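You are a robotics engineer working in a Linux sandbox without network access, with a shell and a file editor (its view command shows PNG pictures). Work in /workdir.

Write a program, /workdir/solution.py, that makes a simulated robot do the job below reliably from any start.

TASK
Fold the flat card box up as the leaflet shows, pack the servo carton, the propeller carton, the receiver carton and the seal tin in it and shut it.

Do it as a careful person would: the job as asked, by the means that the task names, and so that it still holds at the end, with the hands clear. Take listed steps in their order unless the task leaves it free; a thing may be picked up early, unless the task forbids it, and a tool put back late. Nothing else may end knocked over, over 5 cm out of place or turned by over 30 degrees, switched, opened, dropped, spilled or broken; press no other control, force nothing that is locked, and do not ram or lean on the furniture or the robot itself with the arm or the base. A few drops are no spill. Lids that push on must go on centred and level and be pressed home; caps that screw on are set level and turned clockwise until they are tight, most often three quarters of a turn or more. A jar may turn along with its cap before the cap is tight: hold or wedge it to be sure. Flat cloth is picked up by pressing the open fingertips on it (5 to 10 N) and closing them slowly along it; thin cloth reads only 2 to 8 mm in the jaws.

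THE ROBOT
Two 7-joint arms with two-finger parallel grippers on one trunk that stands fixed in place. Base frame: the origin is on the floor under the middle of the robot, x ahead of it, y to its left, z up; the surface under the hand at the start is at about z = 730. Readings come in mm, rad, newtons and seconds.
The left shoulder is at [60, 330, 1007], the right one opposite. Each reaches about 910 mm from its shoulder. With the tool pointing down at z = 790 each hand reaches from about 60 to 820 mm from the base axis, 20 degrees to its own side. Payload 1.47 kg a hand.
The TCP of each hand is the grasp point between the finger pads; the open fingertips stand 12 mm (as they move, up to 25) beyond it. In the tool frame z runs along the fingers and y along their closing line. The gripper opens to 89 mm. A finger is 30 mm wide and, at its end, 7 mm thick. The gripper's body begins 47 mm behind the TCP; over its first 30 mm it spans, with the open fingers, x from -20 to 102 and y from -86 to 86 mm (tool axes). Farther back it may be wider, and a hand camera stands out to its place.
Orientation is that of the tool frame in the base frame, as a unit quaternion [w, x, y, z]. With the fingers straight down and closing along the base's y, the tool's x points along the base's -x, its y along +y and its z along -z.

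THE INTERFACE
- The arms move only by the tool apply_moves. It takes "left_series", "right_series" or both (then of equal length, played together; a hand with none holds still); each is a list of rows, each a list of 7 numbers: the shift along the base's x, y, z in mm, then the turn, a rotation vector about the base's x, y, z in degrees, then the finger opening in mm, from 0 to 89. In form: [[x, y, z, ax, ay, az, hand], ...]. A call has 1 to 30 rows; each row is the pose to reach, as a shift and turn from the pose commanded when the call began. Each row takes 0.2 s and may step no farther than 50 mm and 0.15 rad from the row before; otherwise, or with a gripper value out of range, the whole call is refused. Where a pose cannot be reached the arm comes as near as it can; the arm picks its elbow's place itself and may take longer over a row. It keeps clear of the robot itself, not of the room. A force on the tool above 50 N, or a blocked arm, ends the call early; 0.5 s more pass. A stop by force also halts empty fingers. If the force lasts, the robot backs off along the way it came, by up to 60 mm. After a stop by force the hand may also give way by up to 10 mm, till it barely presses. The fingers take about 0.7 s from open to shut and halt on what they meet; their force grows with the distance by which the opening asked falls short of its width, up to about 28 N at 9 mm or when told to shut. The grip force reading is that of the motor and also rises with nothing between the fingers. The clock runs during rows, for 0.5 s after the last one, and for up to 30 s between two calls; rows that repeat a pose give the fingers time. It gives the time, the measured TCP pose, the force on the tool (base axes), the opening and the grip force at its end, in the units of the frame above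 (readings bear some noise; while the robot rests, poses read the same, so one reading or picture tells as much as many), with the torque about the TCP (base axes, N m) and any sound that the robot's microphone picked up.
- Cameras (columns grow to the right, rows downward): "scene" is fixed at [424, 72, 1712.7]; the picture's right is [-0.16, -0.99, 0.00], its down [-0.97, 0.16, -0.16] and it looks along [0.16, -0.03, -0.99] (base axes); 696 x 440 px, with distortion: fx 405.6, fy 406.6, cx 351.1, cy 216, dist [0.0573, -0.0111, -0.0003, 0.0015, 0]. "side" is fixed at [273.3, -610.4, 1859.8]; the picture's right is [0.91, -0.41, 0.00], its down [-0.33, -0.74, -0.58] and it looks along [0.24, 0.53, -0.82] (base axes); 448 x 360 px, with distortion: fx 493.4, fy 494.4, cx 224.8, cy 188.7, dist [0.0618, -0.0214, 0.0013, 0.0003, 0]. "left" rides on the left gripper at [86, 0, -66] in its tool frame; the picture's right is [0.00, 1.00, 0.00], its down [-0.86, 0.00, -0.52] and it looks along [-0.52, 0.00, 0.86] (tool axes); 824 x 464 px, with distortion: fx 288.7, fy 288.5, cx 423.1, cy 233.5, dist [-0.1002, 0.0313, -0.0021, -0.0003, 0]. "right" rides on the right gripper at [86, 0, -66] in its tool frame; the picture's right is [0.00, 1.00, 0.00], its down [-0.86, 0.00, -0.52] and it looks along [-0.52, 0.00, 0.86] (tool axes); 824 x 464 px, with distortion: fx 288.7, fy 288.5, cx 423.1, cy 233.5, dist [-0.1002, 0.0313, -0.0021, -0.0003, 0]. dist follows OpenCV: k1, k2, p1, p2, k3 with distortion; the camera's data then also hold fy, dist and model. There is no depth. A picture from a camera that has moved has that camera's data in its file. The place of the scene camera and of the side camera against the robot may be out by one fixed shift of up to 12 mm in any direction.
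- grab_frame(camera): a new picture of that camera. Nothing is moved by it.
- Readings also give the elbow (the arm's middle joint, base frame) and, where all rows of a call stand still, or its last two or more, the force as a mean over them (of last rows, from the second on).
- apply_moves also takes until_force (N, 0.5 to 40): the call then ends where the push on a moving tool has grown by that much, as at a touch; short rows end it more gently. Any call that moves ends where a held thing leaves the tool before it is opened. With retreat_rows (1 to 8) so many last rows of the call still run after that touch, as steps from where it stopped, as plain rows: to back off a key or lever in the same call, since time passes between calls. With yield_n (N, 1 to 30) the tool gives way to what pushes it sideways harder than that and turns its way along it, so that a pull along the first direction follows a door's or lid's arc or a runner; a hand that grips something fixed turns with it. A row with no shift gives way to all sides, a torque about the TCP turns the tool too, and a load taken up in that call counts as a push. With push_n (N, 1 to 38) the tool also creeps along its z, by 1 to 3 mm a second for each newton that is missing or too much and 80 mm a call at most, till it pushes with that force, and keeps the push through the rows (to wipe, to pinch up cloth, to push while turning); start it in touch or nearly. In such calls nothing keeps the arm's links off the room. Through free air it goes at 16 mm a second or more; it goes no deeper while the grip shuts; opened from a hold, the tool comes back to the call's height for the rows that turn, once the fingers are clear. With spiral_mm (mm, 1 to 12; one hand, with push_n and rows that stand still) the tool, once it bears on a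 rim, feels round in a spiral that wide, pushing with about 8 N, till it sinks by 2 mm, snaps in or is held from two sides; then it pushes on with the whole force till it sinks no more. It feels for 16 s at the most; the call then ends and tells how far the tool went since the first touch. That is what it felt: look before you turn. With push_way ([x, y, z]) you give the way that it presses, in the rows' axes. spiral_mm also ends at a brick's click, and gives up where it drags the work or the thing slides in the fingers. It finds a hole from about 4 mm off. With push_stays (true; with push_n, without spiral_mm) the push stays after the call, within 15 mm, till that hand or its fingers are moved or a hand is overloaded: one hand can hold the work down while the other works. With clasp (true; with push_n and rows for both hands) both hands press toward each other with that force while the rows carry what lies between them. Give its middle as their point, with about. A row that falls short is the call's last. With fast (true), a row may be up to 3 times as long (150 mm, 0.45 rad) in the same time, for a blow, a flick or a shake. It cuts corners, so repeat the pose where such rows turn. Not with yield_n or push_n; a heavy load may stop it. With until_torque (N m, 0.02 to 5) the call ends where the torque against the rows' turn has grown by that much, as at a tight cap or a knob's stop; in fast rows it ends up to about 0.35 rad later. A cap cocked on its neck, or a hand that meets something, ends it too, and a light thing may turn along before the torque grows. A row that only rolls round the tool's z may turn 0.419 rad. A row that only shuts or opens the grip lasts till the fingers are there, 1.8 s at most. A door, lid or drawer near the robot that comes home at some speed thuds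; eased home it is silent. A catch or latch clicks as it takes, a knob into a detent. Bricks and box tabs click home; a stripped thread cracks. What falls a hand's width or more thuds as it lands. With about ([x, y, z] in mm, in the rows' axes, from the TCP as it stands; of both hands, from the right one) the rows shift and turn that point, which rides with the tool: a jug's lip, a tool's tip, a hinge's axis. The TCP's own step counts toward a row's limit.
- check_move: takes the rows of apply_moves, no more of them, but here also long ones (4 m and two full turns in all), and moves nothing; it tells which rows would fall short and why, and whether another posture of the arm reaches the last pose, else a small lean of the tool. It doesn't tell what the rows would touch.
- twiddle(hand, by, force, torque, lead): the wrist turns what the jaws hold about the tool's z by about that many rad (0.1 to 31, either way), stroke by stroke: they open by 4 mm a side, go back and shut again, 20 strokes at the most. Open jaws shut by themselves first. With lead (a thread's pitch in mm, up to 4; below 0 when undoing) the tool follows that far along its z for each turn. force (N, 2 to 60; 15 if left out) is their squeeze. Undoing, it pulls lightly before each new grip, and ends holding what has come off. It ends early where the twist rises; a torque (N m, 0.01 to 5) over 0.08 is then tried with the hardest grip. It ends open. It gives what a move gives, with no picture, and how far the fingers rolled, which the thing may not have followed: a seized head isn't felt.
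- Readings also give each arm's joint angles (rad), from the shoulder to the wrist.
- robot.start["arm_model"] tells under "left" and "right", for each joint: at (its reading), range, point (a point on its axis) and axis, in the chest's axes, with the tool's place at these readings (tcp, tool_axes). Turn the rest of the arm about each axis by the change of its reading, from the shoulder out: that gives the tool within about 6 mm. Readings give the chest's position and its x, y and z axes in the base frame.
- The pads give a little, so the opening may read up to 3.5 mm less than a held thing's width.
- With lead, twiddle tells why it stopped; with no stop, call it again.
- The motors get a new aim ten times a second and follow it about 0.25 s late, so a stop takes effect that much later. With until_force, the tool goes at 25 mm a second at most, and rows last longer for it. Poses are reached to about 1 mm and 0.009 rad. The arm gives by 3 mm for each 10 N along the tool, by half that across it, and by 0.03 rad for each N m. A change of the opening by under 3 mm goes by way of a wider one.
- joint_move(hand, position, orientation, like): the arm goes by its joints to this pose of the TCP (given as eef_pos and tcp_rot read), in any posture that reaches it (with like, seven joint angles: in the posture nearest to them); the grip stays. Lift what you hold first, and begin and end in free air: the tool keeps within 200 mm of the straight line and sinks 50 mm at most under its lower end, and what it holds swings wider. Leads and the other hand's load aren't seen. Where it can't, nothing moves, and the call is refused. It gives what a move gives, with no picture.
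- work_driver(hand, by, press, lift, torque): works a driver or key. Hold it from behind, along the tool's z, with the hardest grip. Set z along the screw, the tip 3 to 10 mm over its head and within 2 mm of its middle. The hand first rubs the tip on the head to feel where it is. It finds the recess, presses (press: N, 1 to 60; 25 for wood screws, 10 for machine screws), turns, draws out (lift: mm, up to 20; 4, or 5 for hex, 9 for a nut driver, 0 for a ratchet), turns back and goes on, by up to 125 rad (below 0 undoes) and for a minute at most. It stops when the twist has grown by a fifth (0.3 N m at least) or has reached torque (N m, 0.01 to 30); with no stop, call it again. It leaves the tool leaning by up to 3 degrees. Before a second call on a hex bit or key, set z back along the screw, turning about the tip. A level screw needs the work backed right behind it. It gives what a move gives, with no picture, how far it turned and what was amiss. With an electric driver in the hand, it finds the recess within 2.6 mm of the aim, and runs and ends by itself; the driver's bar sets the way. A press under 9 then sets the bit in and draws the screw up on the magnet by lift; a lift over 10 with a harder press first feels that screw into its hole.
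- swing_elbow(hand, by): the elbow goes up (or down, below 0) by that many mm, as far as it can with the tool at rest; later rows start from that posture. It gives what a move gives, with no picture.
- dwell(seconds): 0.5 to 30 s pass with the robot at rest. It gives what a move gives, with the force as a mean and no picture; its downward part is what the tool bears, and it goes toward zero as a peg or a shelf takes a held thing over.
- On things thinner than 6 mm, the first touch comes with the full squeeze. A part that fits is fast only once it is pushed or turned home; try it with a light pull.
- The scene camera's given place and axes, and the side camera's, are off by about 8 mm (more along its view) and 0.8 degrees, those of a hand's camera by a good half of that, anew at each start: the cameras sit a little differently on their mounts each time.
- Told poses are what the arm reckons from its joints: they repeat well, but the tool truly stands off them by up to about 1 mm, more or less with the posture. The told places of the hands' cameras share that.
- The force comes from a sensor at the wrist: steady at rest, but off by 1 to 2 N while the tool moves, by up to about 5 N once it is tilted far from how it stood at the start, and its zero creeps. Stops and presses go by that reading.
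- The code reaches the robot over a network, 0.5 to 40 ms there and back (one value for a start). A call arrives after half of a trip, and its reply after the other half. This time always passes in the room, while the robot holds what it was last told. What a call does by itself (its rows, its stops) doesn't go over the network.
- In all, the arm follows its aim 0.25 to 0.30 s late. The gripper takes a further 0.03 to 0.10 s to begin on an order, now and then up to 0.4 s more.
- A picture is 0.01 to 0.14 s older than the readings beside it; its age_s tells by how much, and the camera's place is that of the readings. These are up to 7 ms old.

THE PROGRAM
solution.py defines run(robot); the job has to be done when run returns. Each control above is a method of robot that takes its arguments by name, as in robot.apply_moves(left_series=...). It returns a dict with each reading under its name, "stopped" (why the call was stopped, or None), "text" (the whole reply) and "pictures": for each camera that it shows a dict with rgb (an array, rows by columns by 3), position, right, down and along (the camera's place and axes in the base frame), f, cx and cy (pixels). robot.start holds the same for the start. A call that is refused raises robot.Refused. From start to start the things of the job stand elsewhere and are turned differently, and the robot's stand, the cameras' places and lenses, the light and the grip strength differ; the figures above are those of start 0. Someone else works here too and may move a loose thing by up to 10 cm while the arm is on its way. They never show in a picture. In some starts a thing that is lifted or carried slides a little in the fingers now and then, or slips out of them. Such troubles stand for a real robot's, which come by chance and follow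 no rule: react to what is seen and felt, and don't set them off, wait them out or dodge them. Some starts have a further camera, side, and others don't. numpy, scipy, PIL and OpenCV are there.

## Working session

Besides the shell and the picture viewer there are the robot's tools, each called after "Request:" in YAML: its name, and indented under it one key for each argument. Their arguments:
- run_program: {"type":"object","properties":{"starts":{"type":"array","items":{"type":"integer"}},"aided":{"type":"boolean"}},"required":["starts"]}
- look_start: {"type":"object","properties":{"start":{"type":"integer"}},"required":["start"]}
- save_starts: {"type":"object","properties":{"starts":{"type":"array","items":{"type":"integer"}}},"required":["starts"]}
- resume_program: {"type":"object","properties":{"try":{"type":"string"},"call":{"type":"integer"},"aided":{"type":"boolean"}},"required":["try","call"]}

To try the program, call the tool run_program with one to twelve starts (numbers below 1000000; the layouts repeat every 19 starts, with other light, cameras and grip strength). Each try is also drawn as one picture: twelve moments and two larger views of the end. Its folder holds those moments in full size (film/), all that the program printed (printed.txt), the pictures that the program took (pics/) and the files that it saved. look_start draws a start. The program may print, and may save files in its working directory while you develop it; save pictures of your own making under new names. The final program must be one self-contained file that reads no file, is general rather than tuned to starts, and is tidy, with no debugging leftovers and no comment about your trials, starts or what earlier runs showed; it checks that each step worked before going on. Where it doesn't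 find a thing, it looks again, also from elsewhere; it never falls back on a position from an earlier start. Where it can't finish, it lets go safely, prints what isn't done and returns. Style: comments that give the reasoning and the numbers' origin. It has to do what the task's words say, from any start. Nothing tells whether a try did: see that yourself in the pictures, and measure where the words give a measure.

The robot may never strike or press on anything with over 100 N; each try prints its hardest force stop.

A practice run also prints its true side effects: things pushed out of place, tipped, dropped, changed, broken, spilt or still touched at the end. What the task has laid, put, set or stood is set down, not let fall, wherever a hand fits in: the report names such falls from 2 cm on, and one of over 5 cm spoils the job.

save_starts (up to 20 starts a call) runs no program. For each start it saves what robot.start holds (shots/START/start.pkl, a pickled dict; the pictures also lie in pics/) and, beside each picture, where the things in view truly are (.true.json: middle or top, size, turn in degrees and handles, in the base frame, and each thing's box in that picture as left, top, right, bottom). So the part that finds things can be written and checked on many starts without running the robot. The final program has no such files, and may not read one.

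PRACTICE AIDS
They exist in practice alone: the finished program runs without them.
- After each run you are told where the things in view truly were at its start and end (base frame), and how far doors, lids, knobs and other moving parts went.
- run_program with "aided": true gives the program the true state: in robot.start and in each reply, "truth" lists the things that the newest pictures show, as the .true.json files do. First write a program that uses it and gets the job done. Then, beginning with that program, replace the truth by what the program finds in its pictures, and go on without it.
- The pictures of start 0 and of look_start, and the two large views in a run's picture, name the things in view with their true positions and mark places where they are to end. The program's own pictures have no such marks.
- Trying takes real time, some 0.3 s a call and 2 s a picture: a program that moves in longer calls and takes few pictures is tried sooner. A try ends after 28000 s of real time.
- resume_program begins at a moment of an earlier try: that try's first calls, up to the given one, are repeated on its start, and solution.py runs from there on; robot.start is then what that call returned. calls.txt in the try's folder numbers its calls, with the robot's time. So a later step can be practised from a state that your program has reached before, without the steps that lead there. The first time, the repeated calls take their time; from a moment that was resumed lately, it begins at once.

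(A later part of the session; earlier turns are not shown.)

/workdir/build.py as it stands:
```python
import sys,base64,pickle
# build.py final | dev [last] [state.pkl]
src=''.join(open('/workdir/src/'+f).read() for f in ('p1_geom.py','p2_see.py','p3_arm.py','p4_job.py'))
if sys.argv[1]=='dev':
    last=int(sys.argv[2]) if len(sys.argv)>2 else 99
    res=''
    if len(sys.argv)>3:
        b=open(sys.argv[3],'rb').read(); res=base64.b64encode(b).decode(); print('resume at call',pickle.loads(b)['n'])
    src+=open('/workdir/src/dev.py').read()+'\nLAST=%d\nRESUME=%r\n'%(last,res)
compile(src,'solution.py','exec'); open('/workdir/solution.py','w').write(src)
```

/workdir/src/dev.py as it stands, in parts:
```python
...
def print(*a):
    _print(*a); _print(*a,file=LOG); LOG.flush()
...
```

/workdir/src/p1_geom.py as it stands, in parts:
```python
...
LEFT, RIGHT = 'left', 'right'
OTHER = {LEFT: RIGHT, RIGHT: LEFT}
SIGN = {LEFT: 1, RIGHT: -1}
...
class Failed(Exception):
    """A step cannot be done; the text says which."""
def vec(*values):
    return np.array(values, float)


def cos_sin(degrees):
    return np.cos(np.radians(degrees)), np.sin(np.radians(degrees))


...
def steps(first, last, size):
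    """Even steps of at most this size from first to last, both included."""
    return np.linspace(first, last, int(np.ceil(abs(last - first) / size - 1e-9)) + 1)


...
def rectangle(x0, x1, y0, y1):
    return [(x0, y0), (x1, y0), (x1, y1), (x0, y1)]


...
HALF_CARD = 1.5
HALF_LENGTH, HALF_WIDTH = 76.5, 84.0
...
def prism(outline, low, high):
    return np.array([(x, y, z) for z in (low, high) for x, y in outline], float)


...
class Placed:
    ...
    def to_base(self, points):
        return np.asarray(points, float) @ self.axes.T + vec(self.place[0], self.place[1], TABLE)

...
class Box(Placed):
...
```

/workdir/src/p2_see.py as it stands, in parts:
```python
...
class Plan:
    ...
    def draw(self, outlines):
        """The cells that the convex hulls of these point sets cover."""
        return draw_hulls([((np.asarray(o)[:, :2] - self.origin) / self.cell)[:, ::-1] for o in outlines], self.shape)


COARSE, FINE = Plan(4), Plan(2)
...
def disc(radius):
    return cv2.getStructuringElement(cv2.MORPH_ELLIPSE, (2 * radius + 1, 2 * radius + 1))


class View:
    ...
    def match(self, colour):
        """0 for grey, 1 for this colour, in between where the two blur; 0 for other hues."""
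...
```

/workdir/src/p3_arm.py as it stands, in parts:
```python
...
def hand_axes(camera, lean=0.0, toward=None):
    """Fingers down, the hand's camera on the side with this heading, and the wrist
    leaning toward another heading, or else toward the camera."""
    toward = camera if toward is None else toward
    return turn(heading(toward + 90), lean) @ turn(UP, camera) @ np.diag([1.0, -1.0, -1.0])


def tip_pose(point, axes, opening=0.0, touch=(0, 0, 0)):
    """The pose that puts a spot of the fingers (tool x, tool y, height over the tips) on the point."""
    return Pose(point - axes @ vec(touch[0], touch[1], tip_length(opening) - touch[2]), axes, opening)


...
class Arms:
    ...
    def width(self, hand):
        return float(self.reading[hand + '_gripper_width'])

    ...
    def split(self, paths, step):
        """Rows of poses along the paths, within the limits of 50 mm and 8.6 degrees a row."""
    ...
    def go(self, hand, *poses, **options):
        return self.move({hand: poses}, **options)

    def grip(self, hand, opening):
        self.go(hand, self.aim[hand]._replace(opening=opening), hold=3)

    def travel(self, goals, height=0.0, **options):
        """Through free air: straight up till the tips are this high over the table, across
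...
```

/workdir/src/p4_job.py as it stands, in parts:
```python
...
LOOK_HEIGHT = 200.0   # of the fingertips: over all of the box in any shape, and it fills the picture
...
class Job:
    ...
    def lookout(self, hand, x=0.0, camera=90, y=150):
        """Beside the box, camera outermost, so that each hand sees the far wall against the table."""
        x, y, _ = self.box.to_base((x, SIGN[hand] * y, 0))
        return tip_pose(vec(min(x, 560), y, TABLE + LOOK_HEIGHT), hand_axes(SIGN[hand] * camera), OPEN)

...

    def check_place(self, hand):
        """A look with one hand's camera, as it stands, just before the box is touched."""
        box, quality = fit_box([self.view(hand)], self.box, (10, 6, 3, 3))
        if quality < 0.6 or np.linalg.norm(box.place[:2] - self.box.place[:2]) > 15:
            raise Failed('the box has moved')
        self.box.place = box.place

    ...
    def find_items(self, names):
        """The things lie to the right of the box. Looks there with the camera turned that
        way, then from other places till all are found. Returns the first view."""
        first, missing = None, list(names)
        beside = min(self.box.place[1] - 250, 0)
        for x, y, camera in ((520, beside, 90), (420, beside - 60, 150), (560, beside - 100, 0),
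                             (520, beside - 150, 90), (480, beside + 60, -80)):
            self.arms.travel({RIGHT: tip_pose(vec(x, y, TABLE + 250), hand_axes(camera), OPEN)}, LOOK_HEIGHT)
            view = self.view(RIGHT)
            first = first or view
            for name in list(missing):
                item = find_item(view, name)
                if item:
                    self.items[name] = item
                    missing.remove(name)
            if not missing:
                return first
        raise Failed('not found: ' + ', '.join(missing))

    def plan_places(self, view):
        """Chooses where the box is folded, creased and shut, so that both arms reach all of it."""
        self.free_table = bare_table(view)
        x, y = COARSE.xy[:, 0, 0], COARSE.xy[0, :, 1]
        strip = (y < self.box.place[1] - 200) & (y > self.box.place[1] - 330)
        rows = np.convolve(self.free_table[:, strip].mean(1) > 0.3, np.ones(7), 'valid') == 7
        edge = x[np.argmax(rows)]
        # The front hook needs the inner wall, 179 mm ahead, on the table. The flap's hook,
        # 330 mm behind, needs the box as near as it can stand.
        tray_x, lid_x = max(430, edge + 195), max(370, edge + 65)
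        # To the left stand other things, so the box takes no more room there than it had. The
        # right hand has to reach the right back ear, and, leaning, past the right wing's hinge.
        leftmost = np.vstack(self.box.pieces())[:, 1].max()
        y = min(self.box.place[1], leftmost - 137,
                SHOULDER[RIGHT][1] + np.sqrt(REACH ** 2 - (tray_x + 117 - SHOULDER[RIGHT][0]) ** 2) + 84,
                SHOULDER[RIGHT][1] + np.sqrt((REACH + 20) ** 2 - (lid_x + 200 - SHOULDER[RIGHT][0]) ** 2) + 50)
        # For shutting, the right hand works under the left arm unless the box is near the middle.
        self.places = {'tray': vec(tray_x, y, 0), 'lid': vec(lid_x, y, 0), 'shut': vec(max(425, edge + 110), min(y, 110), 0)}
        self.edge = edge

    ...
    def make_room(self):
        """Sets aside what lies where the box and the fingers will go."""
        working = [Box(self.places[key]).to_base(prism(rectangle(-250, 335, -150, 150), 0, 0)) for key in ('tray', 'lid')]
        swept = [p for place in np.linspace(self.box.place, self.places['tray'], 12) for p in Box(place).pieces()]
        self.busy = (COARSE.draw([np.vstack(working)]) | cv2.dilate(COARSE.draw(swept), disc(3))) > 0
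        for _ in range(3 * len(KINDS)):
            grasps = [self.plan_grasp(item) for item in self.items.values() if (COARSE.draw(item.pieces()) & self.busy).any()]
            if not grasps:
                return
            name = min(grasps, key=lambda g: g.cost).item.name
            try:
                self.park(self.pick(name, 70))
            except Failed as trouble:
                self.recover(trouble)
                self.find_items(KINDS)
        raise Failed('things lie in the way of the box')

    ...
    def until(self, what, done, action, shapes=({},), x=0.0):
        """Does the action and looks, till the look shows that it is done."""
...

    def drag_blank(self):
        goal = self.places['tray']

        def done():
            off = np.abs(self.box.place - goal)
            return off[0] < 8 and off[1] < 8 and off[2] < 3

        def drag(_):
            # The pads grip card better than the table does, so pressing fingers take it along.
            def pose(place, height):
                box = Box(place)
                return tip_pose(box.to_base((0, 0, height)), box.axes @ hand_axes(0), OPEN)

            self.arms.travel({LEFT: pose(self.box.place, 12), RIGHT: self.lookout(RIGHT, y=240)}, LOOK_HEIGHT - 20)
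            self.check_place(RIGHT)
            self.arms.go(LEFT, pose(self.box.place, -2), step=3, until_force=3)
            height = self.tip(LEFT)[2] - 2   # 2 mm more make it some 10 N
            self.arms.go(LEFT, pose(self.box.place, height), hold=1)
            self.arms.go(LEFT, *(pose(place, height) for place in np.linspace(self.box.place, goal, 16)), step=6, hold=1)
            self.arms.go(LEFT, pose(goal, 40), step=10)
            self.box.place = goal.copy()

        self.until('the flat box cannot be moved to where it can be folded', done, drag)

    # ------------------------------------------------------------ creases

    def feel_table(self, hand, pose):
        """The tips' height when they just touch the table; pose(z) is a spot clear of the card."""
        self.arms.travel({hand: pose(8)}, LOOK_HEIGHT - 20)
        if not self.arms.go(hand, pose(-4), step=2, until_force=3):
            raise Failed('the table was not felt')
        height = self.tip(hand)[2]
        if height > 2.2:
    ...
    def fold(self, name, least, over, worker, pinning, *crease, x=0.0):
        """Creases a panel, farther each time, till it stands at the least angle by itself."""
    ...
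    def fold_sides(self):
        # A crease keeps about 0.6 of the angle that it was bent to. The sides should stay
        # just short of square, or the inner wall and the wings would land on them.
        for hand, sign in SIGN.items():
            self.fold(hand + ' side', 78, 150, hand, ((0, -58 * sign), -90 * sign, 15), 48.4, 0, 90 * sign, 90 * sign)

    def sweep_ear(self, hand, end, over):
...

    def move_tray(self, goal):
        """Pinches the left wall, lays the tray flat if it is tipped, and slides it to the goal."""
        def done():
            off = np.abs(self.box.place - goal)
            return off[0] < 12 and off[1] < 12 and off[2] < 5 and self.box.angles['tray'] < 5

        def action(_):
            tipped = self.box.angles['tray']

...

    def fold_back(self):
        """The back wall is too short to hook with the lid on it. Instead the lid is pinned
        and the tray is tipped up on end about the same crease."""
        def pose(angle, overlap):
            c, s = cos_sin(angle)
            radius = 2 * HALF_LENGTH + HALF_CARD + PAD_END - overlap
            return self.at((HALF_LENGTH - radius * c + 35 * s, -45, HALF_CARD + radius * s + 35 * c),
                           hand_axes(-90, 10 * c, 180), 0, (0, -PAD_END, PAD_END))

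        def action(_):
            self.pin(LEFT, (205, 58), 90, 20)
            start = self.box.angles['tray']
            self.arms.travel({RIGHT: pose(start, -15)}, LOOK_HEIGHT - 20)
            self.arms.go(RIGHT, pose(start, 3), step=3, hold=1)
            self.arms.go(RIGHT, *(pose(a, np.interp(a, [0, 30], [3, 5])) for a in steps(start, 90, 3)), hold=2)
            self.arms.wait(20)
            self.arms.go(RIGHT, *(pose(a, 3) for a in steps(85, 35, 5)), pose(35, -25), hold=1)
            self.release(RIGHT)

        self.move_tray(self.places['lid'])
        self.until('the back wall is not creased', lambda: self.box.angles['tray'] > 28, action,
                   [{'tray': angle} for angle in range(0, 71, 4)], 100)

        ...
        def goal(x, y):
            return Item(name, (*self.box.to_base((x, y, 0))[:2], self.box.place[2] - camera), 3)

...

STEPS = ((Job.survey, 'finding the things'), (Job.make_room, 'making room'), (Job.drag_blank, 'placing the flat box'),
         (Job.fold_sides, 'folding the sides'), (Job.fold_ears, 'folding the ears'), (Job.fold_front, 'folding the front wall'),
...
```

View /tmp/m1.png

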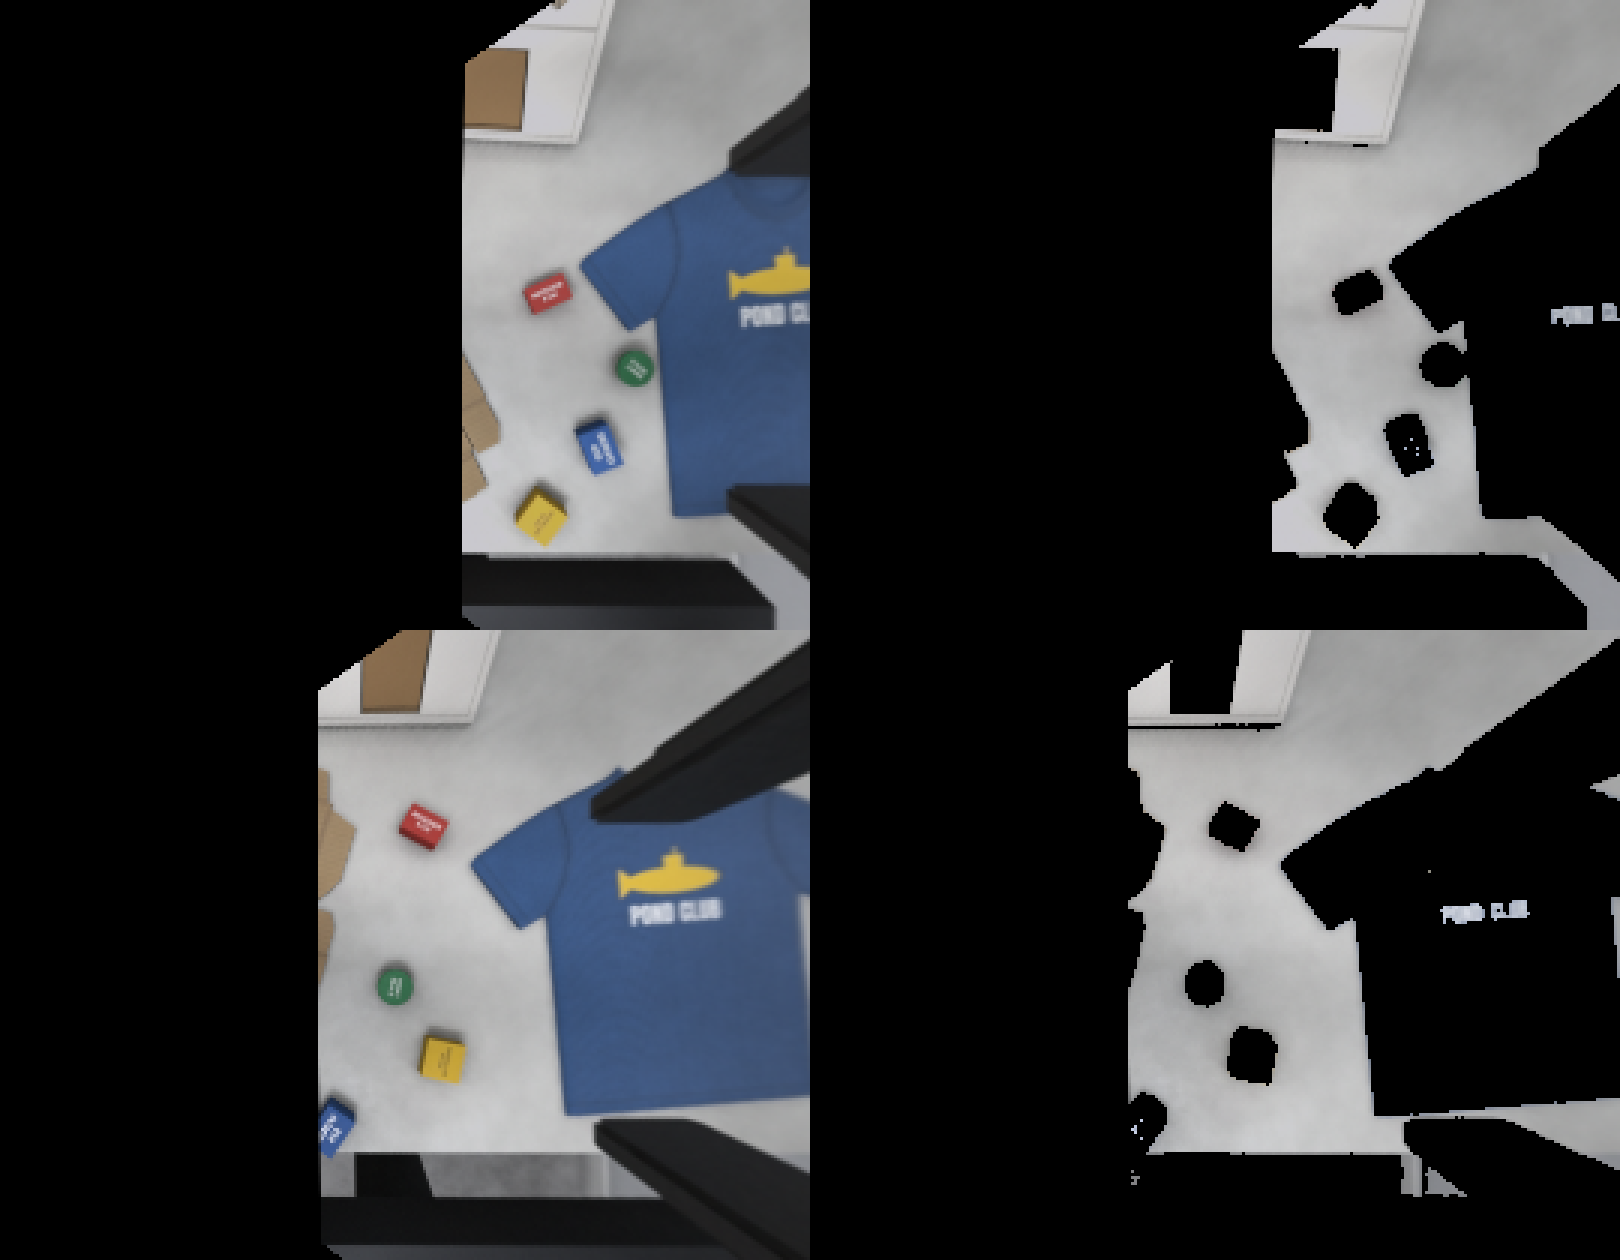

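```bash
cd /workdir && python3 - <<'E'
s=open('src/p4_job.py').read()
a=s.index("    def drag_blank(self):"); b=s.index("    # ------------------------------------------------------------ creases")
c=s.index("    def move_tray(self, goal):"); d=s.index("    def fold_back(self):")
mv='''    def move_box(self, hand, goal):
        """Pinches that hand's side wall, lays the tray flat if it is tipped, and slides it to the goal."""
        def done():
            off = np.abs(self.box.place - goal)
            return off[0] < 8 and off[1] < 8 and off[2] < 4 and self.box.angles['tray'] < 5

        def action(_):
            tipped = self.box.angles['tray']

            def pose(place, angle, opening, rise=0.0):
                box, (c, s) = Box(place), cos_sin(angle)
                axes = hand_axes(0, angle - tipped / 2)
                # The tips go half way down the wall, which is above the packed things.
                point = vec(HALF_LENGTH - 80 * c + 26 * s, SIGN[hand] * HALF_WIDTH, HALF_CARD + 80 * s + 26 * c)
                return tip_pose(box.to_base(point - rise * axes[:, 2]), box.axes @ axes, 3)._replace(opening=opening)

            self.arms.travel({hand: pose(self.box.place, tipped, 40, 55), OTHER[hand]: self.lookout(OTHER[hand], y=220)}, LOOK_HEIGHT)
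            self.check_place(OTHER[hand])
            place = self.box.place
            self.arms.go(hand, pose(place, tipped, 40, 40), pose(place, tipped, 40), step=15)
            self.arms.grip(hand, 0)
            if not 0.5 < self.arms.width(hand) < 6:
                raise Failed('the fingers did not shut on the wall')
            self.box = Box(goal, {**self.box.angles, 'tray': 0, 'back wall': self.box.angles['back wall'] + tipped})
            self.arms.go(hand, *(pose(place, a, 0, 1.5) for a in steps(tipped, 0, 4)),
                         *(pose(p, 0, 0, 1.5) for p in np.linspace(place, goal, 10)), pose(goal, 0, 0), step=10, hold=1)
            self.arms.grip(hand, 28)
            self.arms.go(hand, pose(goal, 0, 28, 60), step=15)

        self.until('the box cannot be moved', done, action)

'''
s=s[:a]+mv+s[b:c]+s[d:]
s=s.replace("self.move_tray(","self.move_box(LEFT, ")
s=s.replace('''        for hand, sign in SIGN.items():
            self.fold(hand + ' side', 78, 150, hand, ((0, -58 * sign), -90 * sign, 15), 48.4, 0, 90 * sign, 90 * sign)
''','''        for hand in (RIGHT, LEFT):
            sign = SIGN[hand]
            self.fold(hand + ' side', 78, 150, hand, ((0, -58 * sign), -90 * sign, 15), 48.4, 0, 90 * sign, 90 * sign)
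            if hand == RIGHT:   # now there is a wall to take it by
                self.move_box(RIGHT, self.places['tray'])
''')
s=s.replace(" (Job.drag_blank, 'placing the flat box'),","")
s=s.replace("beside = min(self.box.place[1] - 250, 0)","beside = self.box.place[1] - 220")
s=s.replace('''        self.busy = (COARSE.draw([np.vstack(working)]) | cv2.dilate(COARSE.draw(swept), disc(3))) > 0
''','''        swept.append(self.box.to_base(prism(rectangle(-15, 15, -172, -130), 0, 0)))   # the fingers at the first side
        self.busy = (COARSE.draw([np.vstack(working)]) | cv2.dilate(COARSE.draw(swept), disc(3))) > 0
''')
s=s.replace("        edge = x[np.argmax(rows)]\n","        edge = x[np.argmax(rows)]\n        self.free_table[x < edge] = False\n")
open('src/p4_job.py','w').write(s)
E
python3 build.py dev; cat > lg.sh <<'E'
#!/bin/bash
# lg.sh run [from-section-regex] : log without tracebacks
cut -c1-${W:-210} /workdir/runs/$1*/log.txt | grep -v "^  File\|^    [a-z~^]\|^      *[~^]" | sed -n "/${2:-====}/,${3:+/$3/}${3:-\$}p" 2>/dev/null || true
E
cat > lg.py <<'E'
import sys,glob,re
# lg.py run [first section] [last section] [-s summary]
a=[x for x in sys.argv[1:] if x!='-s']; summ='-s' in sys.argv
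for d in sorted(glob.glob('/workdir/runs/%s*'%a[0])):
    lo=int(a[1]) if len(a)>1 else 0; hi=int(a[2]) if len(a)>2 else (lo if len(a)>1 else 99); sec=0
    print('#####',d[14:])
    for l in open(d+'/log.txt'):
        if l.startswith('===='): sec=int(l.split()[1])
        if not lo<=sec<=hi or re.match(r'  File|    [a-z]|\s+[~^]|Traceback|<run_path|\s*$',l): continue
        if summ and (l.startswith('   #') and not re.search('SHORT|HEARD|passed its|blocked',l) or l.startswith(('check_place','pick '))): continue
        print(re.sub(r' +',' ',l.rstrip()).replace('[ ','[').replace(' ]',']')[:230])
E
```

```text
(no output)
```

Request:
run_program:
  starts: [15,10]
  aided: true

```text
start 15: the program did not end by itself; ended at 19147 s after 25592 calls; force stops 1, the hardest at 50 N; side effects: spares box is still touched; picture: runs/035_start15/film.png
truly, at the start (base frame, mm): flat card box middle [497.0, 269.0, 731.0], turned -107.0 degrees; servo carton middle [311.0, 117.0, 740.0], turned -35.0 degrees; flat card box inside top [499.0, 269.0, 733.0], turned -107.0 degrees; propeller carton middle [398.0, -25.0, 739.0], turned 168.0 degrees; receiver carton middle [695.0, -3.0, 739.0], turned -119.0 degrees; seal tin middle [490.0, 35.0, 739.0], turned 170.0 degrees; flat card box front wall middle [400.0, 298.0, 731.0], turned to -0.0 degrees (shut 90.0, open 0.0); flat card box wall top middle [374.0, 306.0, 731.0], turned to -0.0 degrees (shut 90.0, open 0.0); flat card box left front ear middle [430.0, 402.0, 731.0], turned to -0.0 degrees (shut 90.0, open 0.0); flat card box inner wall middle [348.0, 313.0, 731.0], turned to -0.0 degrees (shut 90.0, open 0.0); flat card box left side middle [528.0, 373.0, 731.0], turned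 to 0.0 degrees (shut 90.0, open 0.0); flat card box right front ear middle [368.0, 195.0, 731.0], turned to -0.0 degrees (shut 90.0, open 0.0); blue test plug middle [487.0, 467.0, 736.0], turned 90.0 degrees; blue test lead middle [392.0, 490.0, 733.0]; flat card box right side middle [466.0, 165.0, 731.0], turned to 0.0 degrees (shut 90.0, open 0.0); blue test plug middle [487.0, 513.0, 736.0], turned 90.0 degrees
truly, at the end (base frame, mm): flat card box middle [481.0, 212.0, 731.0], turned -90.0 degrees; servo carton middle [311.0, 20.0, 740.0], turned 180.0 degrees; flat card box inside top [482.0, 212.0, 733.0], turned -90.0 degrees; propeller carton middle [398.0, -25.0, 739.0], turned 168.0 degrees; receiver carton middle [695.0, -3.0, 739.0], turned -119.0 degrees; seal tin middle [491.0, -31.0, 739.0], turned 129.0 degrees; flat card box back wall middle [582.0, 211.0, 731.0], turned to 0.0 degrees (shut 90.0, open 0.0); flat card box left back ear middle [559.0, 274.0, 760.0], turned to 81.1 degrees (shut 90.0, open 0.0); flat card box right back ear middle [558.0, 148.0, 761.0], turned to 79.9 degrees (shut 90.0, open 0.0); flat card box left side middle [481.0, 301.0, 755.0], turned to 78.0 degrees (shut 90.0, open 0.0); flat card box right side middle [480.0, 122.0, 755.0], turned to 75.9 degrees (shut 90.0, open 0.0); flat card box inner wall middle [336.0, 213.0, 767.0], turned to -0.1 degrees (shut 90.0, open 0.0); flat card box left front ear middle [405.0, 273.0, 761.0], turned to 83.6 degrees (shut 90.0, open 0.0); flat card box right front ear middle [401.0, 151.0, 762.0], turned to 78.8 degrees (shut 90.0, open 0.0); flat card box front wall middle [381.0, 213.0, 738.0], turned to 16.6 degrees (shut 90.0, open 0.0); flat card box wall top middle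 [356.0, 213.0, 748.0], turned to 28.1 degrees (shut 90.0, open 0.0)
truly, parts that move: flat card box front wall turns from 90 (shut) to 0 (open) degrees: -0 at the start, -0 to 44.9 on the way, 16.6 at the end; flat card box wall top turns from 90 (shut) to 0 (open) degrees: -0 at the start, -0 to 67 on the way, 28.1 at the end; flat card box left front ear turns from 90 (shut) to 0 (open) degrees: -0 at the start, -22.6 to 155.9 on the way, 83.6 at the end; flat card box inner wall turns from 90 (shut) to 0 (open) degrees: -0 at the start, -0.1 to 14 on the way, -0.1 at the end; flat card box left side turns from 90 (shut) to 0 (open) degrees: 0 at the start, 0 to 144.2 on the way, 78 at the end; flat card box right front ear turns from 90 (shut) to 0 (open) degrees: -0 at the start, -10.9 to 147.8 on the way, 78.8 at the end; flat card box right side turns from 90 (shut) to 0 (open) degrees: 0 at the start, 0 to 139.7 on the way, 75.9 at the end; flat card box left back ear turns from 90 (shut) to 0 (open) degrees: 0 at the start, -22.6 to 151.7 on the way, 81.1 at the end
Trying again: stopped in row 4 (left hand): the force on the tool passed its limit at 50 N (the readings are from after the stop); the commanded pose is now the measured one

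start 10: the program ran to its end; ended at 965 s after 426 calls; force stops 2, the hardest at 63 N; side effects: none; picture: runs/035_start10/film.png
truly, at the start (base frame, mm): flat card box middle [430.0, 57.0, 731.0], turned -62.0 degrees; servo carton middle [368.0, -238.0, 740.0], turned -158.0 degrees; flat card box inside top [431.0, 58.0, 733.0], turned -62.0 degrees; propeller carton middle [278.0, -164.0, 739.0], turned 144.0 degrees; receiver carton middle [562.0, -173.0, 739.0], turned -66.0 degrees; seal tin middle [468.0, -282.0, 739.0], turned 50.0 degrees; flat card box back wall middle [519.0, 105.0, 731.0], turned to 0.0 degrees (shut 90.0, open 0.0); flat card box left back ear middle [467.0, 200.0, 731.0], turned to 0.0 degrees (shut 90.0, open 0.0); flat card box lid middle [603.0, 150.0, 731.0], turned to 0.0 degrees (shut 90.0, open 0.0); flat card box left side middle [379.0, 152.0, 731.0], turned to -0.0 degrees (shut 90.0, open 0.0); flat card box right back ear middle [569.0, 9.0, 731.0], turned to 0.0 degrees (shut 90.0, open 0.0); flat card box left lid wing middle [559.0, 237.0, 731.0], turned to 0.0 degrees (shut 90.0, open 0.0); flat card box right side middle [481.0, -38.0, 731.0], turned to 0.0 degrees (shut 90.0, open 0.0); flat card box right lid wing middle [652.0, 65.0, 731.0], turned to 0.0 degrees (shut 90.0, open 0.0); flat card box front wall middle [341.0, 9.0, 731.0], turned to -0.0 degrees (shut 90.0, open 0.0); flat card box lid flap middle [683.0, 193.0, 731.0], turned to 0.0 degrees (shut 90.0, open 0.0)
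truly, at the end (base frame, mm): flat card box middle [425.0, 57.0, 731.0], turned -90.0 degrees; servo carton middle [397.0, 89.0, 743.0], turned 180.0 degrees; flat card box inside top [426.0, 57.0, 733.0], turned -90.0 degrees; propeller carton middle [455.0, 92.0, 742.0], turned 90.0 degrees; receiver carton middle [397.0, 24.0, 742.0], turned 0.0 degrees; seal tin middle [456.0, 22.0, 742.0], turned 48.0 degrees; flat card box right lid wing middle [428.0, -22.0, 762.0], turned to 91.6 degrees (shut 90.0, open 0.0); flat card box left lid wing middle [429.0, 135.0, 762.0], turned to 93.1 degrees (shut 90.0, open 0.0); flat card box right side middle [424.0, -28.0, 756.0], turned to 89.2 degrees (shut 90.0, open 0.0); flat card box left side middle [425.0, 141.0, 756.0], turned to 89.3 degrees (shut 90.0, open 0.0); flat card box right back ear middle [498.0, -1.0, 756.0], turned to 89.4 degrees (shut 90.0, open 0.0); flat card box lid middle [432.0, 57.0, 780.0], turned to 92.2 degrees (shut 90.0, open 0.0); flat card box right front ear middle [351.0, 2.0, 756.0], turned to 89.6 degrees (shut 90.0, open 0.0); flat card box left back ear middle [498.0, 114.0, 756.0], turned to 89.4 degrees (shut 90.0, open 0.0); flat card box left front ear middle [352.0, 112.0, 756.0], turned to 89.6 degrees (shut 90.0, open 0.0); flat card box wall top middle [351.0, 57.0, 780.0], turned to 80.3 degrees (shut 90.0, open 0.0)
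truly, parts that move: flat card box back wall turns from 90 (shut) to 0 (open) degrees: 0 at the start, -1 to 90.5 on the way, 87.3 at the end; flat card box left back ear turns from 90 (shut) to 0 (open) degrees: 0 at the start, -23.7 to 154.4 on the way, 89.4 at the end; flat card box lid turns from 90 (shut) to 0 (open) degrees: 0 at the start, -0.5 to 92.2 on the way, 92.2 at the end; flat card box left side turns from 90 (shut) to 0 (open) degrees: -0 at the start, -0 to 144.6 on the way, 89.3 at the end; flat card box right back ear turns from 90 (shut) to 0 (open) degrees: 0 at the start, -20.5 to 153.9 on the way, 89.4 at the end; flat card box left lid wing turns from 90 (shut) to 0 (open) degrees: 0 at the start, 0 to 155.6 on the way, 93.1 at the end; flat card box right side turns from 90 (shut) to 0 (open) degrees: 0 at the start, 0 to 143.4 on the way, 89.2 at the end; flat card box right lid wing turns from 90 (shut) to 0 (open) degrees: 0 at the start, 0 to 155.6 on the way, 91.6 at the end
Trying again: stopped in row 4 (left hand): the force on the tool passed its limit at 50 N (the readings are from after the stop); the commanded pose is now the measured one
Trying again: stopped in row 4 (right hand): the force on the tool passed its limit at 63 N (the readings are from after the stop); the commanded pose is now the measured one
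ALL DONE
end calls 426 t=965 real 1445 (425,57,0) t0 LS=89 RS=89 FW=90 BW=87 LBE=89 LFE=90 RFE=90 RBE=89 WT=80 IW=99 LID=92 FL=87 LW=93 RW=92
```

```bash
cd /workdir; python3 lg.py 035_start15 | awk 'NR<5 || /====/ || 0'; python3 lg.py 035_start15 4 | head -45; tail -3 runs/035_start15/log.txt | cut -c1-300
```

```text
##### 035_start15
==== 0 finding the things call 0 t=0 real 0
 #1 4s elbow_up:609 || (497,269,-17) t0
 #2 10s elbow_up:609
==== 1 making room call 15 t=31 real 42
==== 2 folding the sides call 35 t=67 real 86
==== 3 folding the ears call 100 t=224 real 311
==== 4 folding the front wall call 160 t=356 real 503
##### 035_start15
==== 4 folding the front wall call 160 t=356 real 503
 #161 361s pin:896 L[48.3 0.1 74.1] w70 F[0.4 0.9 0.3]
check_place #162 q1.00 [473. 213.3 -0.2] err [-1. -0.7 -0.2]
 #163 363s pin:898 L[32.2 -0.5 12.] w70 F[0.2 0.7 0.1]
 #164 364s pin:899 L[31.2 -0.4 6.1] w71 F[-1.5 1.8 11.1]
 #165 366s pin:900 L[31.4 -0.8 5.6] w74 F[-7.9 2.6 22.4]
check_place #166 q0.90 [473.2 213.1 -0.1] err [-0.8 -0.9 -0.1]
 #167 370s feel_table:944 R[-202.8 14.8 7.9] w45 F[0.8 -0.3 0.] || (475,213,0)
 #168 372s feel_table:945 R[-202.2 14.6 0.2] w45 F[0.7 -0.2 0.2]
 #169 373s feel_table:950 R[-202. 13.7 0.3] w45 F[0.4 0. -0.4]
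 #170 375s curl_front:1082 R[-192.2 14.3 0.2] w45 F[-2.7 -0.2 0.6] || (476,213,0)
 #171 376s curl_front:1086 R[-191.6 14.3 0.2] w45 F[-4.3 -0. 0.8]
 #172 379s curl_front:1087 R[-187.1 14.5 25.1] w45 F[-4. -0.7 -0.2] || (477,213,0) FW=8 WT=6 IW=5
 #173 380s curl_front:1088 R[-186.6 15.4 18.7] w45 F[-3.2 -0.2 -0.2] || (478,213,0)
 #174 382s curl_front:1089 R[-186.8 13.4 19.1] w45 F[-7.4 -1.6 0.7] || (479,213,-1) WT=7 IW=6
 #175 387s curl_front:1091 R[-137.4 11.6 72.2] w45 F[-2.8 -0.2 1.6] || (480,213,0) FW=30 WT=42 IW=14
 #176 390s curl_front:1091 R[-102. 11.5 76.9] w45 F[-2. -0.6 1.7] || FW=45 WT=67 IW=12
 #177 393s curl_front:1092 R[-214.5 13. 81.5] w45 F[0.8 0. -0.2] || FW=19 WT=32 IW=1
 #178 394s roll_front:1103 R[-214.4 12.6 100.2] w45 F[0.4 -0.2 -0.4]
 #179 396s roll_front:1103 R[-216.7 3.6 100.1] w45 F[0.9 0.3 -0.1] SHORT right row 12 (row 12: the arm would meet the other arm; short by 1.0 mm and 0.14 rad)
 #180 397s roll_front:1103 R[-216.6 3.5 100.3] w45 F[0.9 0.2 0.] SHORT right row 1 (row 1: the arm would meet the other arm; short by 1.0 mm and 0.122 rad)
 #181 398s roll_front:1103 R[-216.6 3.5 100.2] w45 F[0.9 0.2 0.] SHORT right row 1 (row 1: the arm would meet the other arm; short by 1.0 mm and 0.122 rad)
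 #182 399s roll_front:1103 R[-216.6 3.5 100.2] w45 F[0.8 0.3 -0.1] SHORT right row 1 (row 1: the arm would meet the other arm; short by 1.0 mm and 0.122 rad)
 #183 400s roll_front:1103 R[-216.6 3.5 100.2] w45 F[0.8 0.4 0.] SHORT right row 1 (row 1: the arm would meet the other arm; short by 1.0 mm and 0.122 rad)
 #184 400s roll_front:1103 R[-216.6 3.5 100.2] w45 F[0.9 0.3 -0.1] SHORT right row 1 (row 1: the arm would meet the other arm; short by 1.0 mm and 0.122 rad)
 #185 401s roll_front:1103 R[-216.6 3.5 100.2] w45 F[0.9 0.3 -0.1] SHORT right row 1 (row 1: the arm would meet the other arm; short by 1.0 mm and 0.122 rad)
 #186 402s roll_front:1103 R[-216.6 3.5 100.2] w45 F[0.9 0.4 -0.1] SHORT right row 1 (row 1: the arm would meet the other arm; short by 1.0 mm and 0.122 rad)
 #187 402s roll_front:1103 R[-216.6 3.5 100.2] w45 F[0.9 0.4 0.] SHORT right row 1 (row 1: the arm would meet the other arm; short by 1.0 mm and 0.122 rad)
 #188 403s roll_front:1103 R[-216.6 3.5 100.2] w45 F[0.9 0.4 0.] SHORT right row 1 (row 1: the arm would meet the other arm; short by 1.0 mm and 0.122 rad)
 #189 404s roll_front:1103 R[-216.6 3.5 100.2] w45 F[0.9 0.4 0.] SHORT right row 1 (row 1: the arm would meet the other arm; short by 1.0 mm and 0.122 rad)
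 #190 405s roll_front:1103 R[-216.6 3.5 100.2] w45 F[0.8 0.4 0.] SHORT right row 1 (row 1: the arm would meet the other arm; short by 1.0 mm and 0.122 rad)
 #191 405s roll_front:1103 R[-216.6 3.5 100.2] w45 F[0.9 0.4 0.] SHORT right row 1 (row 1: the arm would meet the other arm; short by 1.0 mm and 0.122 rad)
 #192 406s roll_front:1103 R[-216.6 3.5 100.2] w45 F[0.9 0.4 0.] SHORT right row 1 (row 1: the arm would meet the other arm; short by 1.0 mm and 0.122 rad)
 #193 407s roll_front:1103 R[-216.6 3.5 100.2] w45 F[0.9 0.3 0.] SHORT right row 1 (row 1: the arm would meet the other arm; short by 1.0 mm and 0.122 rad)
 #194 408s roll_front:1103 R[-216.6 3.5 100.2] w45 F[0.9 0.4 -0.1] SHORT right row 1 (row 1: the arm would meet the other arm; short by 1.0 mm and 0.122 rad)
 #195 408s roll_front:1103 R[-216.6 3.5 100.2] w45 F[0.8 0.4 -0.1] SHORT right row 1 (row 1: the arm would meet the other arm; short by 1.0 mm and 0.122 rad)
 #196 409s roll_front:1103 R[-216.6 3.5 100.2] w45 F[0.9 0.4 -0.1] SHORT right row 1 (row 1: the arm would meet the other arm; short by 1.0 mm and 0.122 rad)
 #197 410s roll_front:1103 R[-216.6 3.5 100.2] w45 F[1. 0.4 0.1] SHORT right row 1 (row 1: the arm would meet the other arm; short by 1.0 mm and 0.122 rad)
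 #198 411s roll_front:1103 R[-216.6 3.5 100.2] w45 F[1. 0.4 0.] SHORT right row 1 (row 1: the arm would meet the other arm; short by 1.0 mm and 0.122 rad)
 #199 411s roll_front:1103 R[-216.6 3.5 100.2] w45 F[0.9 0.4 -0.1] SHORT right row 1 (row 1: the arm would meet the other arm; short by 1.0 mm and 0.122 rad)
 #200 412s roll_front:1103 R[-216.6 3.5 100.2] w45 F[1. 0.4 -0.1] SHORT right row 1 (row 1: the arm would meet the other arm; short by 1.0 mm and 0.122 rad)
 #201 413s roll_front:1103 R[-216.6 3.5 100.2] w45 F[0.9 0.3 -0.1] SHORT right row 1 (row 1: the arm would meet the other arm; short by 1.0 mm and 0.122 rad)
 #202 414s roll_front:1103 R[-216.6 3.5 100.2] w45 F[0.8 0.4 -0.1] SHORT right row 1 (row 1: the arm would meet the other arm; short by 1.0 mm and 0.122 rad)
 #203 414s roll_front:1103 R[-216.6 3.5 100.2] w45 F[1. 0.4 0.] SHORT right row 1 (row 1: the arm would meet the other arm; short by 1.0 mm and 0.122 rad)
   #25590 19145s roll_front:1103 R[-216.5    3.4  100.2] w45 F[ 0.7  0.2 -1.8] SHORT right row 1 (row 1: the arm would meet the other arm; short by 1.0 mm and 0.122 rad)
   #25591 19146s roll_front:1103 R[-216.5    3.4  100.2] w45 F[ 0.7  0.3 -1.7] SHORT right row 1 (row 1: the arm would meet the other arm; short by 1.0 mm and 0.122 rad)
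   #25592 19147s roll_front:1103 R[-216.5    3.4  100.2] w45 F[ 0.7  0.3 -1.9] SHORT right row 1 (row 1: the arm would meet the other arm; short by 1.0 mm and 0.122 rad)Traceback (most recent call last):
  File "/workdir/lg.py", line 11, in <module>
    print(re.sub(r' +',' ',l.rstrip()).replace('[ ','[').replace(' ]',']')[:230])
    ~~~~~^^^^^^^^^^^^^^^^^^^^^^^^^^^^^^^^^^^^^^^^^^^^^^^^^^^^^^^^^^^^^^^^^^^^^^^^
BrokenPipeError: [Errno 32] Broken pipe
```

```bash
cd /workdir && python3 lg.py 035_start10 -s
```

```text
##### 035_start10
==== 0 finding the things call 0 t=0 real 0
find_items #15 serv [365. -239. 23.5] e[-3. -1.] rece [560.9 -173.3 -66.1] e[-1.1 -0.3] prop [275.1 -165.5 -37.6] e[-2.9 -1.5] seal [466.6 -281.8 -78.] e[-1.4 0.2]
plan_places #15 q0.00 [427.9 57.5 28.2] err [-2.1 0.5 0.2]
 truth (430,57,28) t0
edge 212.0 {'tray': array([430. , 57.5, 0.]), 'lid': array([370. , 57.5, 0.]), 'shut': array([425. , 57.5, 0.])} {'left': array([-7.1, -4.6, -1.3, 0. , -0.1, -0.4]), 'right': array([0.9, 1. , 5.8, -0. , -0.6, -0.3])} {'left': arra
==== 1 making room call 15 t=34 real 45
==== 2 folding the sides call 15 t=34 real 45
look #42 q0.93 [430.1 56.5 28.5] err [-1.9 -0.5 0.5] RS=86
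 truth (432,57,28) t0 RS=86 RFE=-9 RBE=-9
look #54 q0.95 [430.3 57.6 0.1] err [-1.7 0.6 0.1] RS=87
 truth (432,57,0) t0 RS=86 RFE=-9 RBE=-9
look #80 q0.88 [432.7 57.9 -0.2] err [-2.3 0.9 -0.2] LS=87 RS=86
 truth (435,57,0) t0 LS=86 RS=86 LBE=-11 LFE=-11 RFE=-9 RBE=-9
==== 3 folding the ears call 80 t=193 real 265
 #93 224s sweep_ear:1039 L[-108.1 108.6 36.7] w0 F[-1.8 1.4 3.7] || LS=78 LFE=-9 STOP stopped in row 4 (left hand): the force on the tool passed its limit at 50 N (the readings are from after the
Trying again: stopped in row 4 (left hand): the force on the tool passed its limit at 50 N (the readings are from after the stop); the commanded pose is now the measured one
look #99 q0.92 [436.2 59.4 -0.9] err [-1.8 0.4 0.1] LS=79 LBE=88 RS=86
 truth (438,59,-1) t0 LS=77 RS=85 LBE=91 LFE=-9 RFE=-9 RBE=-9
look #117 q0.95 [437.3 60.3 -0.7] err [-1.7 1.3 0.3] LS=79 LFE=97 LBE=88 RS=86
 truth (439,59,-1) t0 LS=77 RS=85 LBE=91 LFE=91 RFE=-9 RBE=-9
 #130 300s sweep_ear:1039 R[-108.3 -100.9 38.] w0 F[-0.6 0.1 2.3] || RS=86 FW=1 RFE=-5 STOP stopped in row 4 (right hand): the force on the tool passed its limit at 63 N (the readings are from after the
Trying again: stopped in row 4 (right hand): the force on the tool passed its limit at 63 N (the readings are from after the stop); the commanded pose is now the measured one
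look #136 q0.98 [441.7 60.4 0.2] err [-2.3 1.4 0.2] LS=79 LFE=93 LBE=88 RS=86 RBE=88
 truth (444,59,0) t0 LS=77 RS=85 FW=1 LBE=90 LFE=91 RFE=-6 RBE=90
look #154 q0.99 [443.3 59.4 0.1] err [-2.7 1.4 0.1] LS=79 LFE=93 LBE=88 RS=82 RFE=87 RBE=88
 truth (446,58,0) t0 LS=77 RS=80 LBE=90 LFE=91 RFE=88 RBE=90
==== 4 folding the front wall call 154 t=345 real 491
look #192 q0.99 [447.6 58.1 0.] err [-1.4 1.1 0.] FW=89 WT=90 IW=90 LS=89 LFE=90 LBE=88 RS=90 RFE=90 RBE=90
 truth (449,57,0) t0 LS=89 RS=89 FW=90 LBE=90 LFE=90 RFE=90 RBE=90 WT=79 IW=100
 #200 442s seat_tabs:1121 R[-71.1 -0.5 51.5] w0 F[-4.1 -6.1 15.7] || FW=91 LFE=91 RFE=91 WT=80 IW=99 HEARD click, click
look #208 q1.00 [448.6 57.4 0.1] err [-1.4 1.4 0.1] FW=89 WT=90 IW=90 LS=89 LFE=90 LBE=89 RS=90 RFE=90 RBE=90
 truth (450,56,0) t0 LS=89 RS=89 FW=90 LBE=90 LFE=90 RFE=90 RBE=90 WT=80 IW=98
==== 5 folding the back wall call 208 t=452 real 684
look #220 q1.00 [370.4 58. 0.2] err [-1.6 1. 0.2] FW=89 WT=90 IW=90 LS=90 LFE=90 LBE=89 RS=90 RFE=90 RBE=90
 truth (372,57,0) t0 LS=89 RS=89 FW=90 LBE=90 LFE=90 RFE=90 RBE=90 WT=80 IW=98
look #239 q0.99 [374.7 57.6 0.3] err [-1.8 0.6 0.3] TR=42 FW=87 WT=90 IW=90 LS=89 LFE=90 LBE=88 RS=90 RFE=90 RBE=89
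 truth (376,57,0) t42 LS=89 RS=89 FW=90 BW=42 LBE=90 LFE=90 RFE=90 RBE=89 WT=80 IW=99
==== 6 folding the wings and the flap call 239 t=524 real 809
look #267 q0.99 [376.1 56.8 0.7] err [-2.4 2.1 -0.3] TR=42 FW=89 WT=90 IW=90 LS=89 LFE=90 LBE=88 RS=90 RFE=90 RBE=88 RW=91
 truth (379,55,1) t42 LS=89 RS=89 FW=90 BW=42 LBE=90 LFE=90 RFE=90 RBE=89 WT=80 IW=99 RW=93
look #295 q0.98 [379.1 59.6 -0.4] err [-2.4 1.6 -0.4] TR=41 FW=89 WT=90 IW=90 LS=89 LFE=90 LBE=87 LW=93 RS=90 RFE=90 RBE=87 RW=91
 truth (382,58,0) t42 LS=89 RS=89 FW=90 BW=42 LBE=89 LFE=90 RFE=90 RBE=89 WT=80 IW=99 LW=93 RW=93
look #321 q0.99 [378.4 58. 0.4] err [-3.1 2.4 -0.6] TR=40 FW=89 WT=90 IW=90 FL=69 LS=89 LFE=90 LBE=87 LW=92 RS=90 RFE=90 RBE=87 RW=90
 truth (382,56,1) t40 LS=89 RS=89 FW=90 BW=41 LBE=89 LFE=90 RFE=90 RBE=89 WT=80 IW=99 FL=73 LW=93 RW=92
look #334 q0.97 [379.7 58.7 0.6] err [-1.3 0.7 -0.4] FW=88 WT=89 IW=90 BW=40 FL=72 LS=90 LFE=90 LBE=89 LW=95 RS=90 RFE=90 RBE=90 RW=90
 truth (381,58,1) t0 LS=89 RS=89 FW=90 BW=40 LBE=89 LFE=90 RFE=90 RBE=89 WT=80 IW=99 FL=73 LW=93 RW=92
==== 7 packing call 334 t=777 real 1170
find_items #338 serv [364.9 -238.7 23.3] e[-3.1 -0.7] rece [560.8 -173. -66.1] e[-1.2 -0.] prop [274.7 -165.1 -38.1] e[-3.3 -1.1] seal [466.4 -281.5 -88.4] e[-1.6 0.5]
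packed #388 serv [351.4 93. 1.9] e[-0.6 3.] rece [353. 25.6 1.4] e[0. 0.6] prop [409.9 95.9 0.7] e[-0.1 1.9] seal [410.8 24.1 -1.2] e[-1.2 1.1]
==== 8 shutting the lid call 388 t=870 real 1284
look #400 q0.95 [425. 58.5 -0.] err [-1. 1.5 -0.] FW=88 WT=89 IW=90 BW=39 FL=71 LS=90 LFE=90 LBE=89 LW=95 RS=90 RFE=90 RBE=90 RW=91
 truth (426,57,0) t0 LS=89 RS=89 FW=90 BW=39 LBE=89 LFE=90 RFE=90 RBE=89 WT=80 IW=99 FL=73 LW=93 RW=92
look #426 q1.00 [424.1 57.9 -0.2] err [-0.9 0.9 -0.2] FW=88 WT=89 IW=90 BW=87 LID=91 FL=71 LS=89 LFE=90 LBE=89 LW=95 RS=90 RFE=90 RBE=90 RW=90
 truth (425,57,0) t0 LS=89 RS=89 FW=90 BW=87 LBE=89 LFE=90 RFE=90 RBE=89 WT=80 IW=99 LID=92 FL=87 LW=93 RW=92
ALL DONE
end calls 426 t=965 real 1445 (425,57,0) t0 LS=89 RS=89 FW=90 BW=87 LBE=89 LFE=90 RFE=90 RBE=89 WT=80 IW=99 LID=92 FL=87 LW=93 RW=92
```

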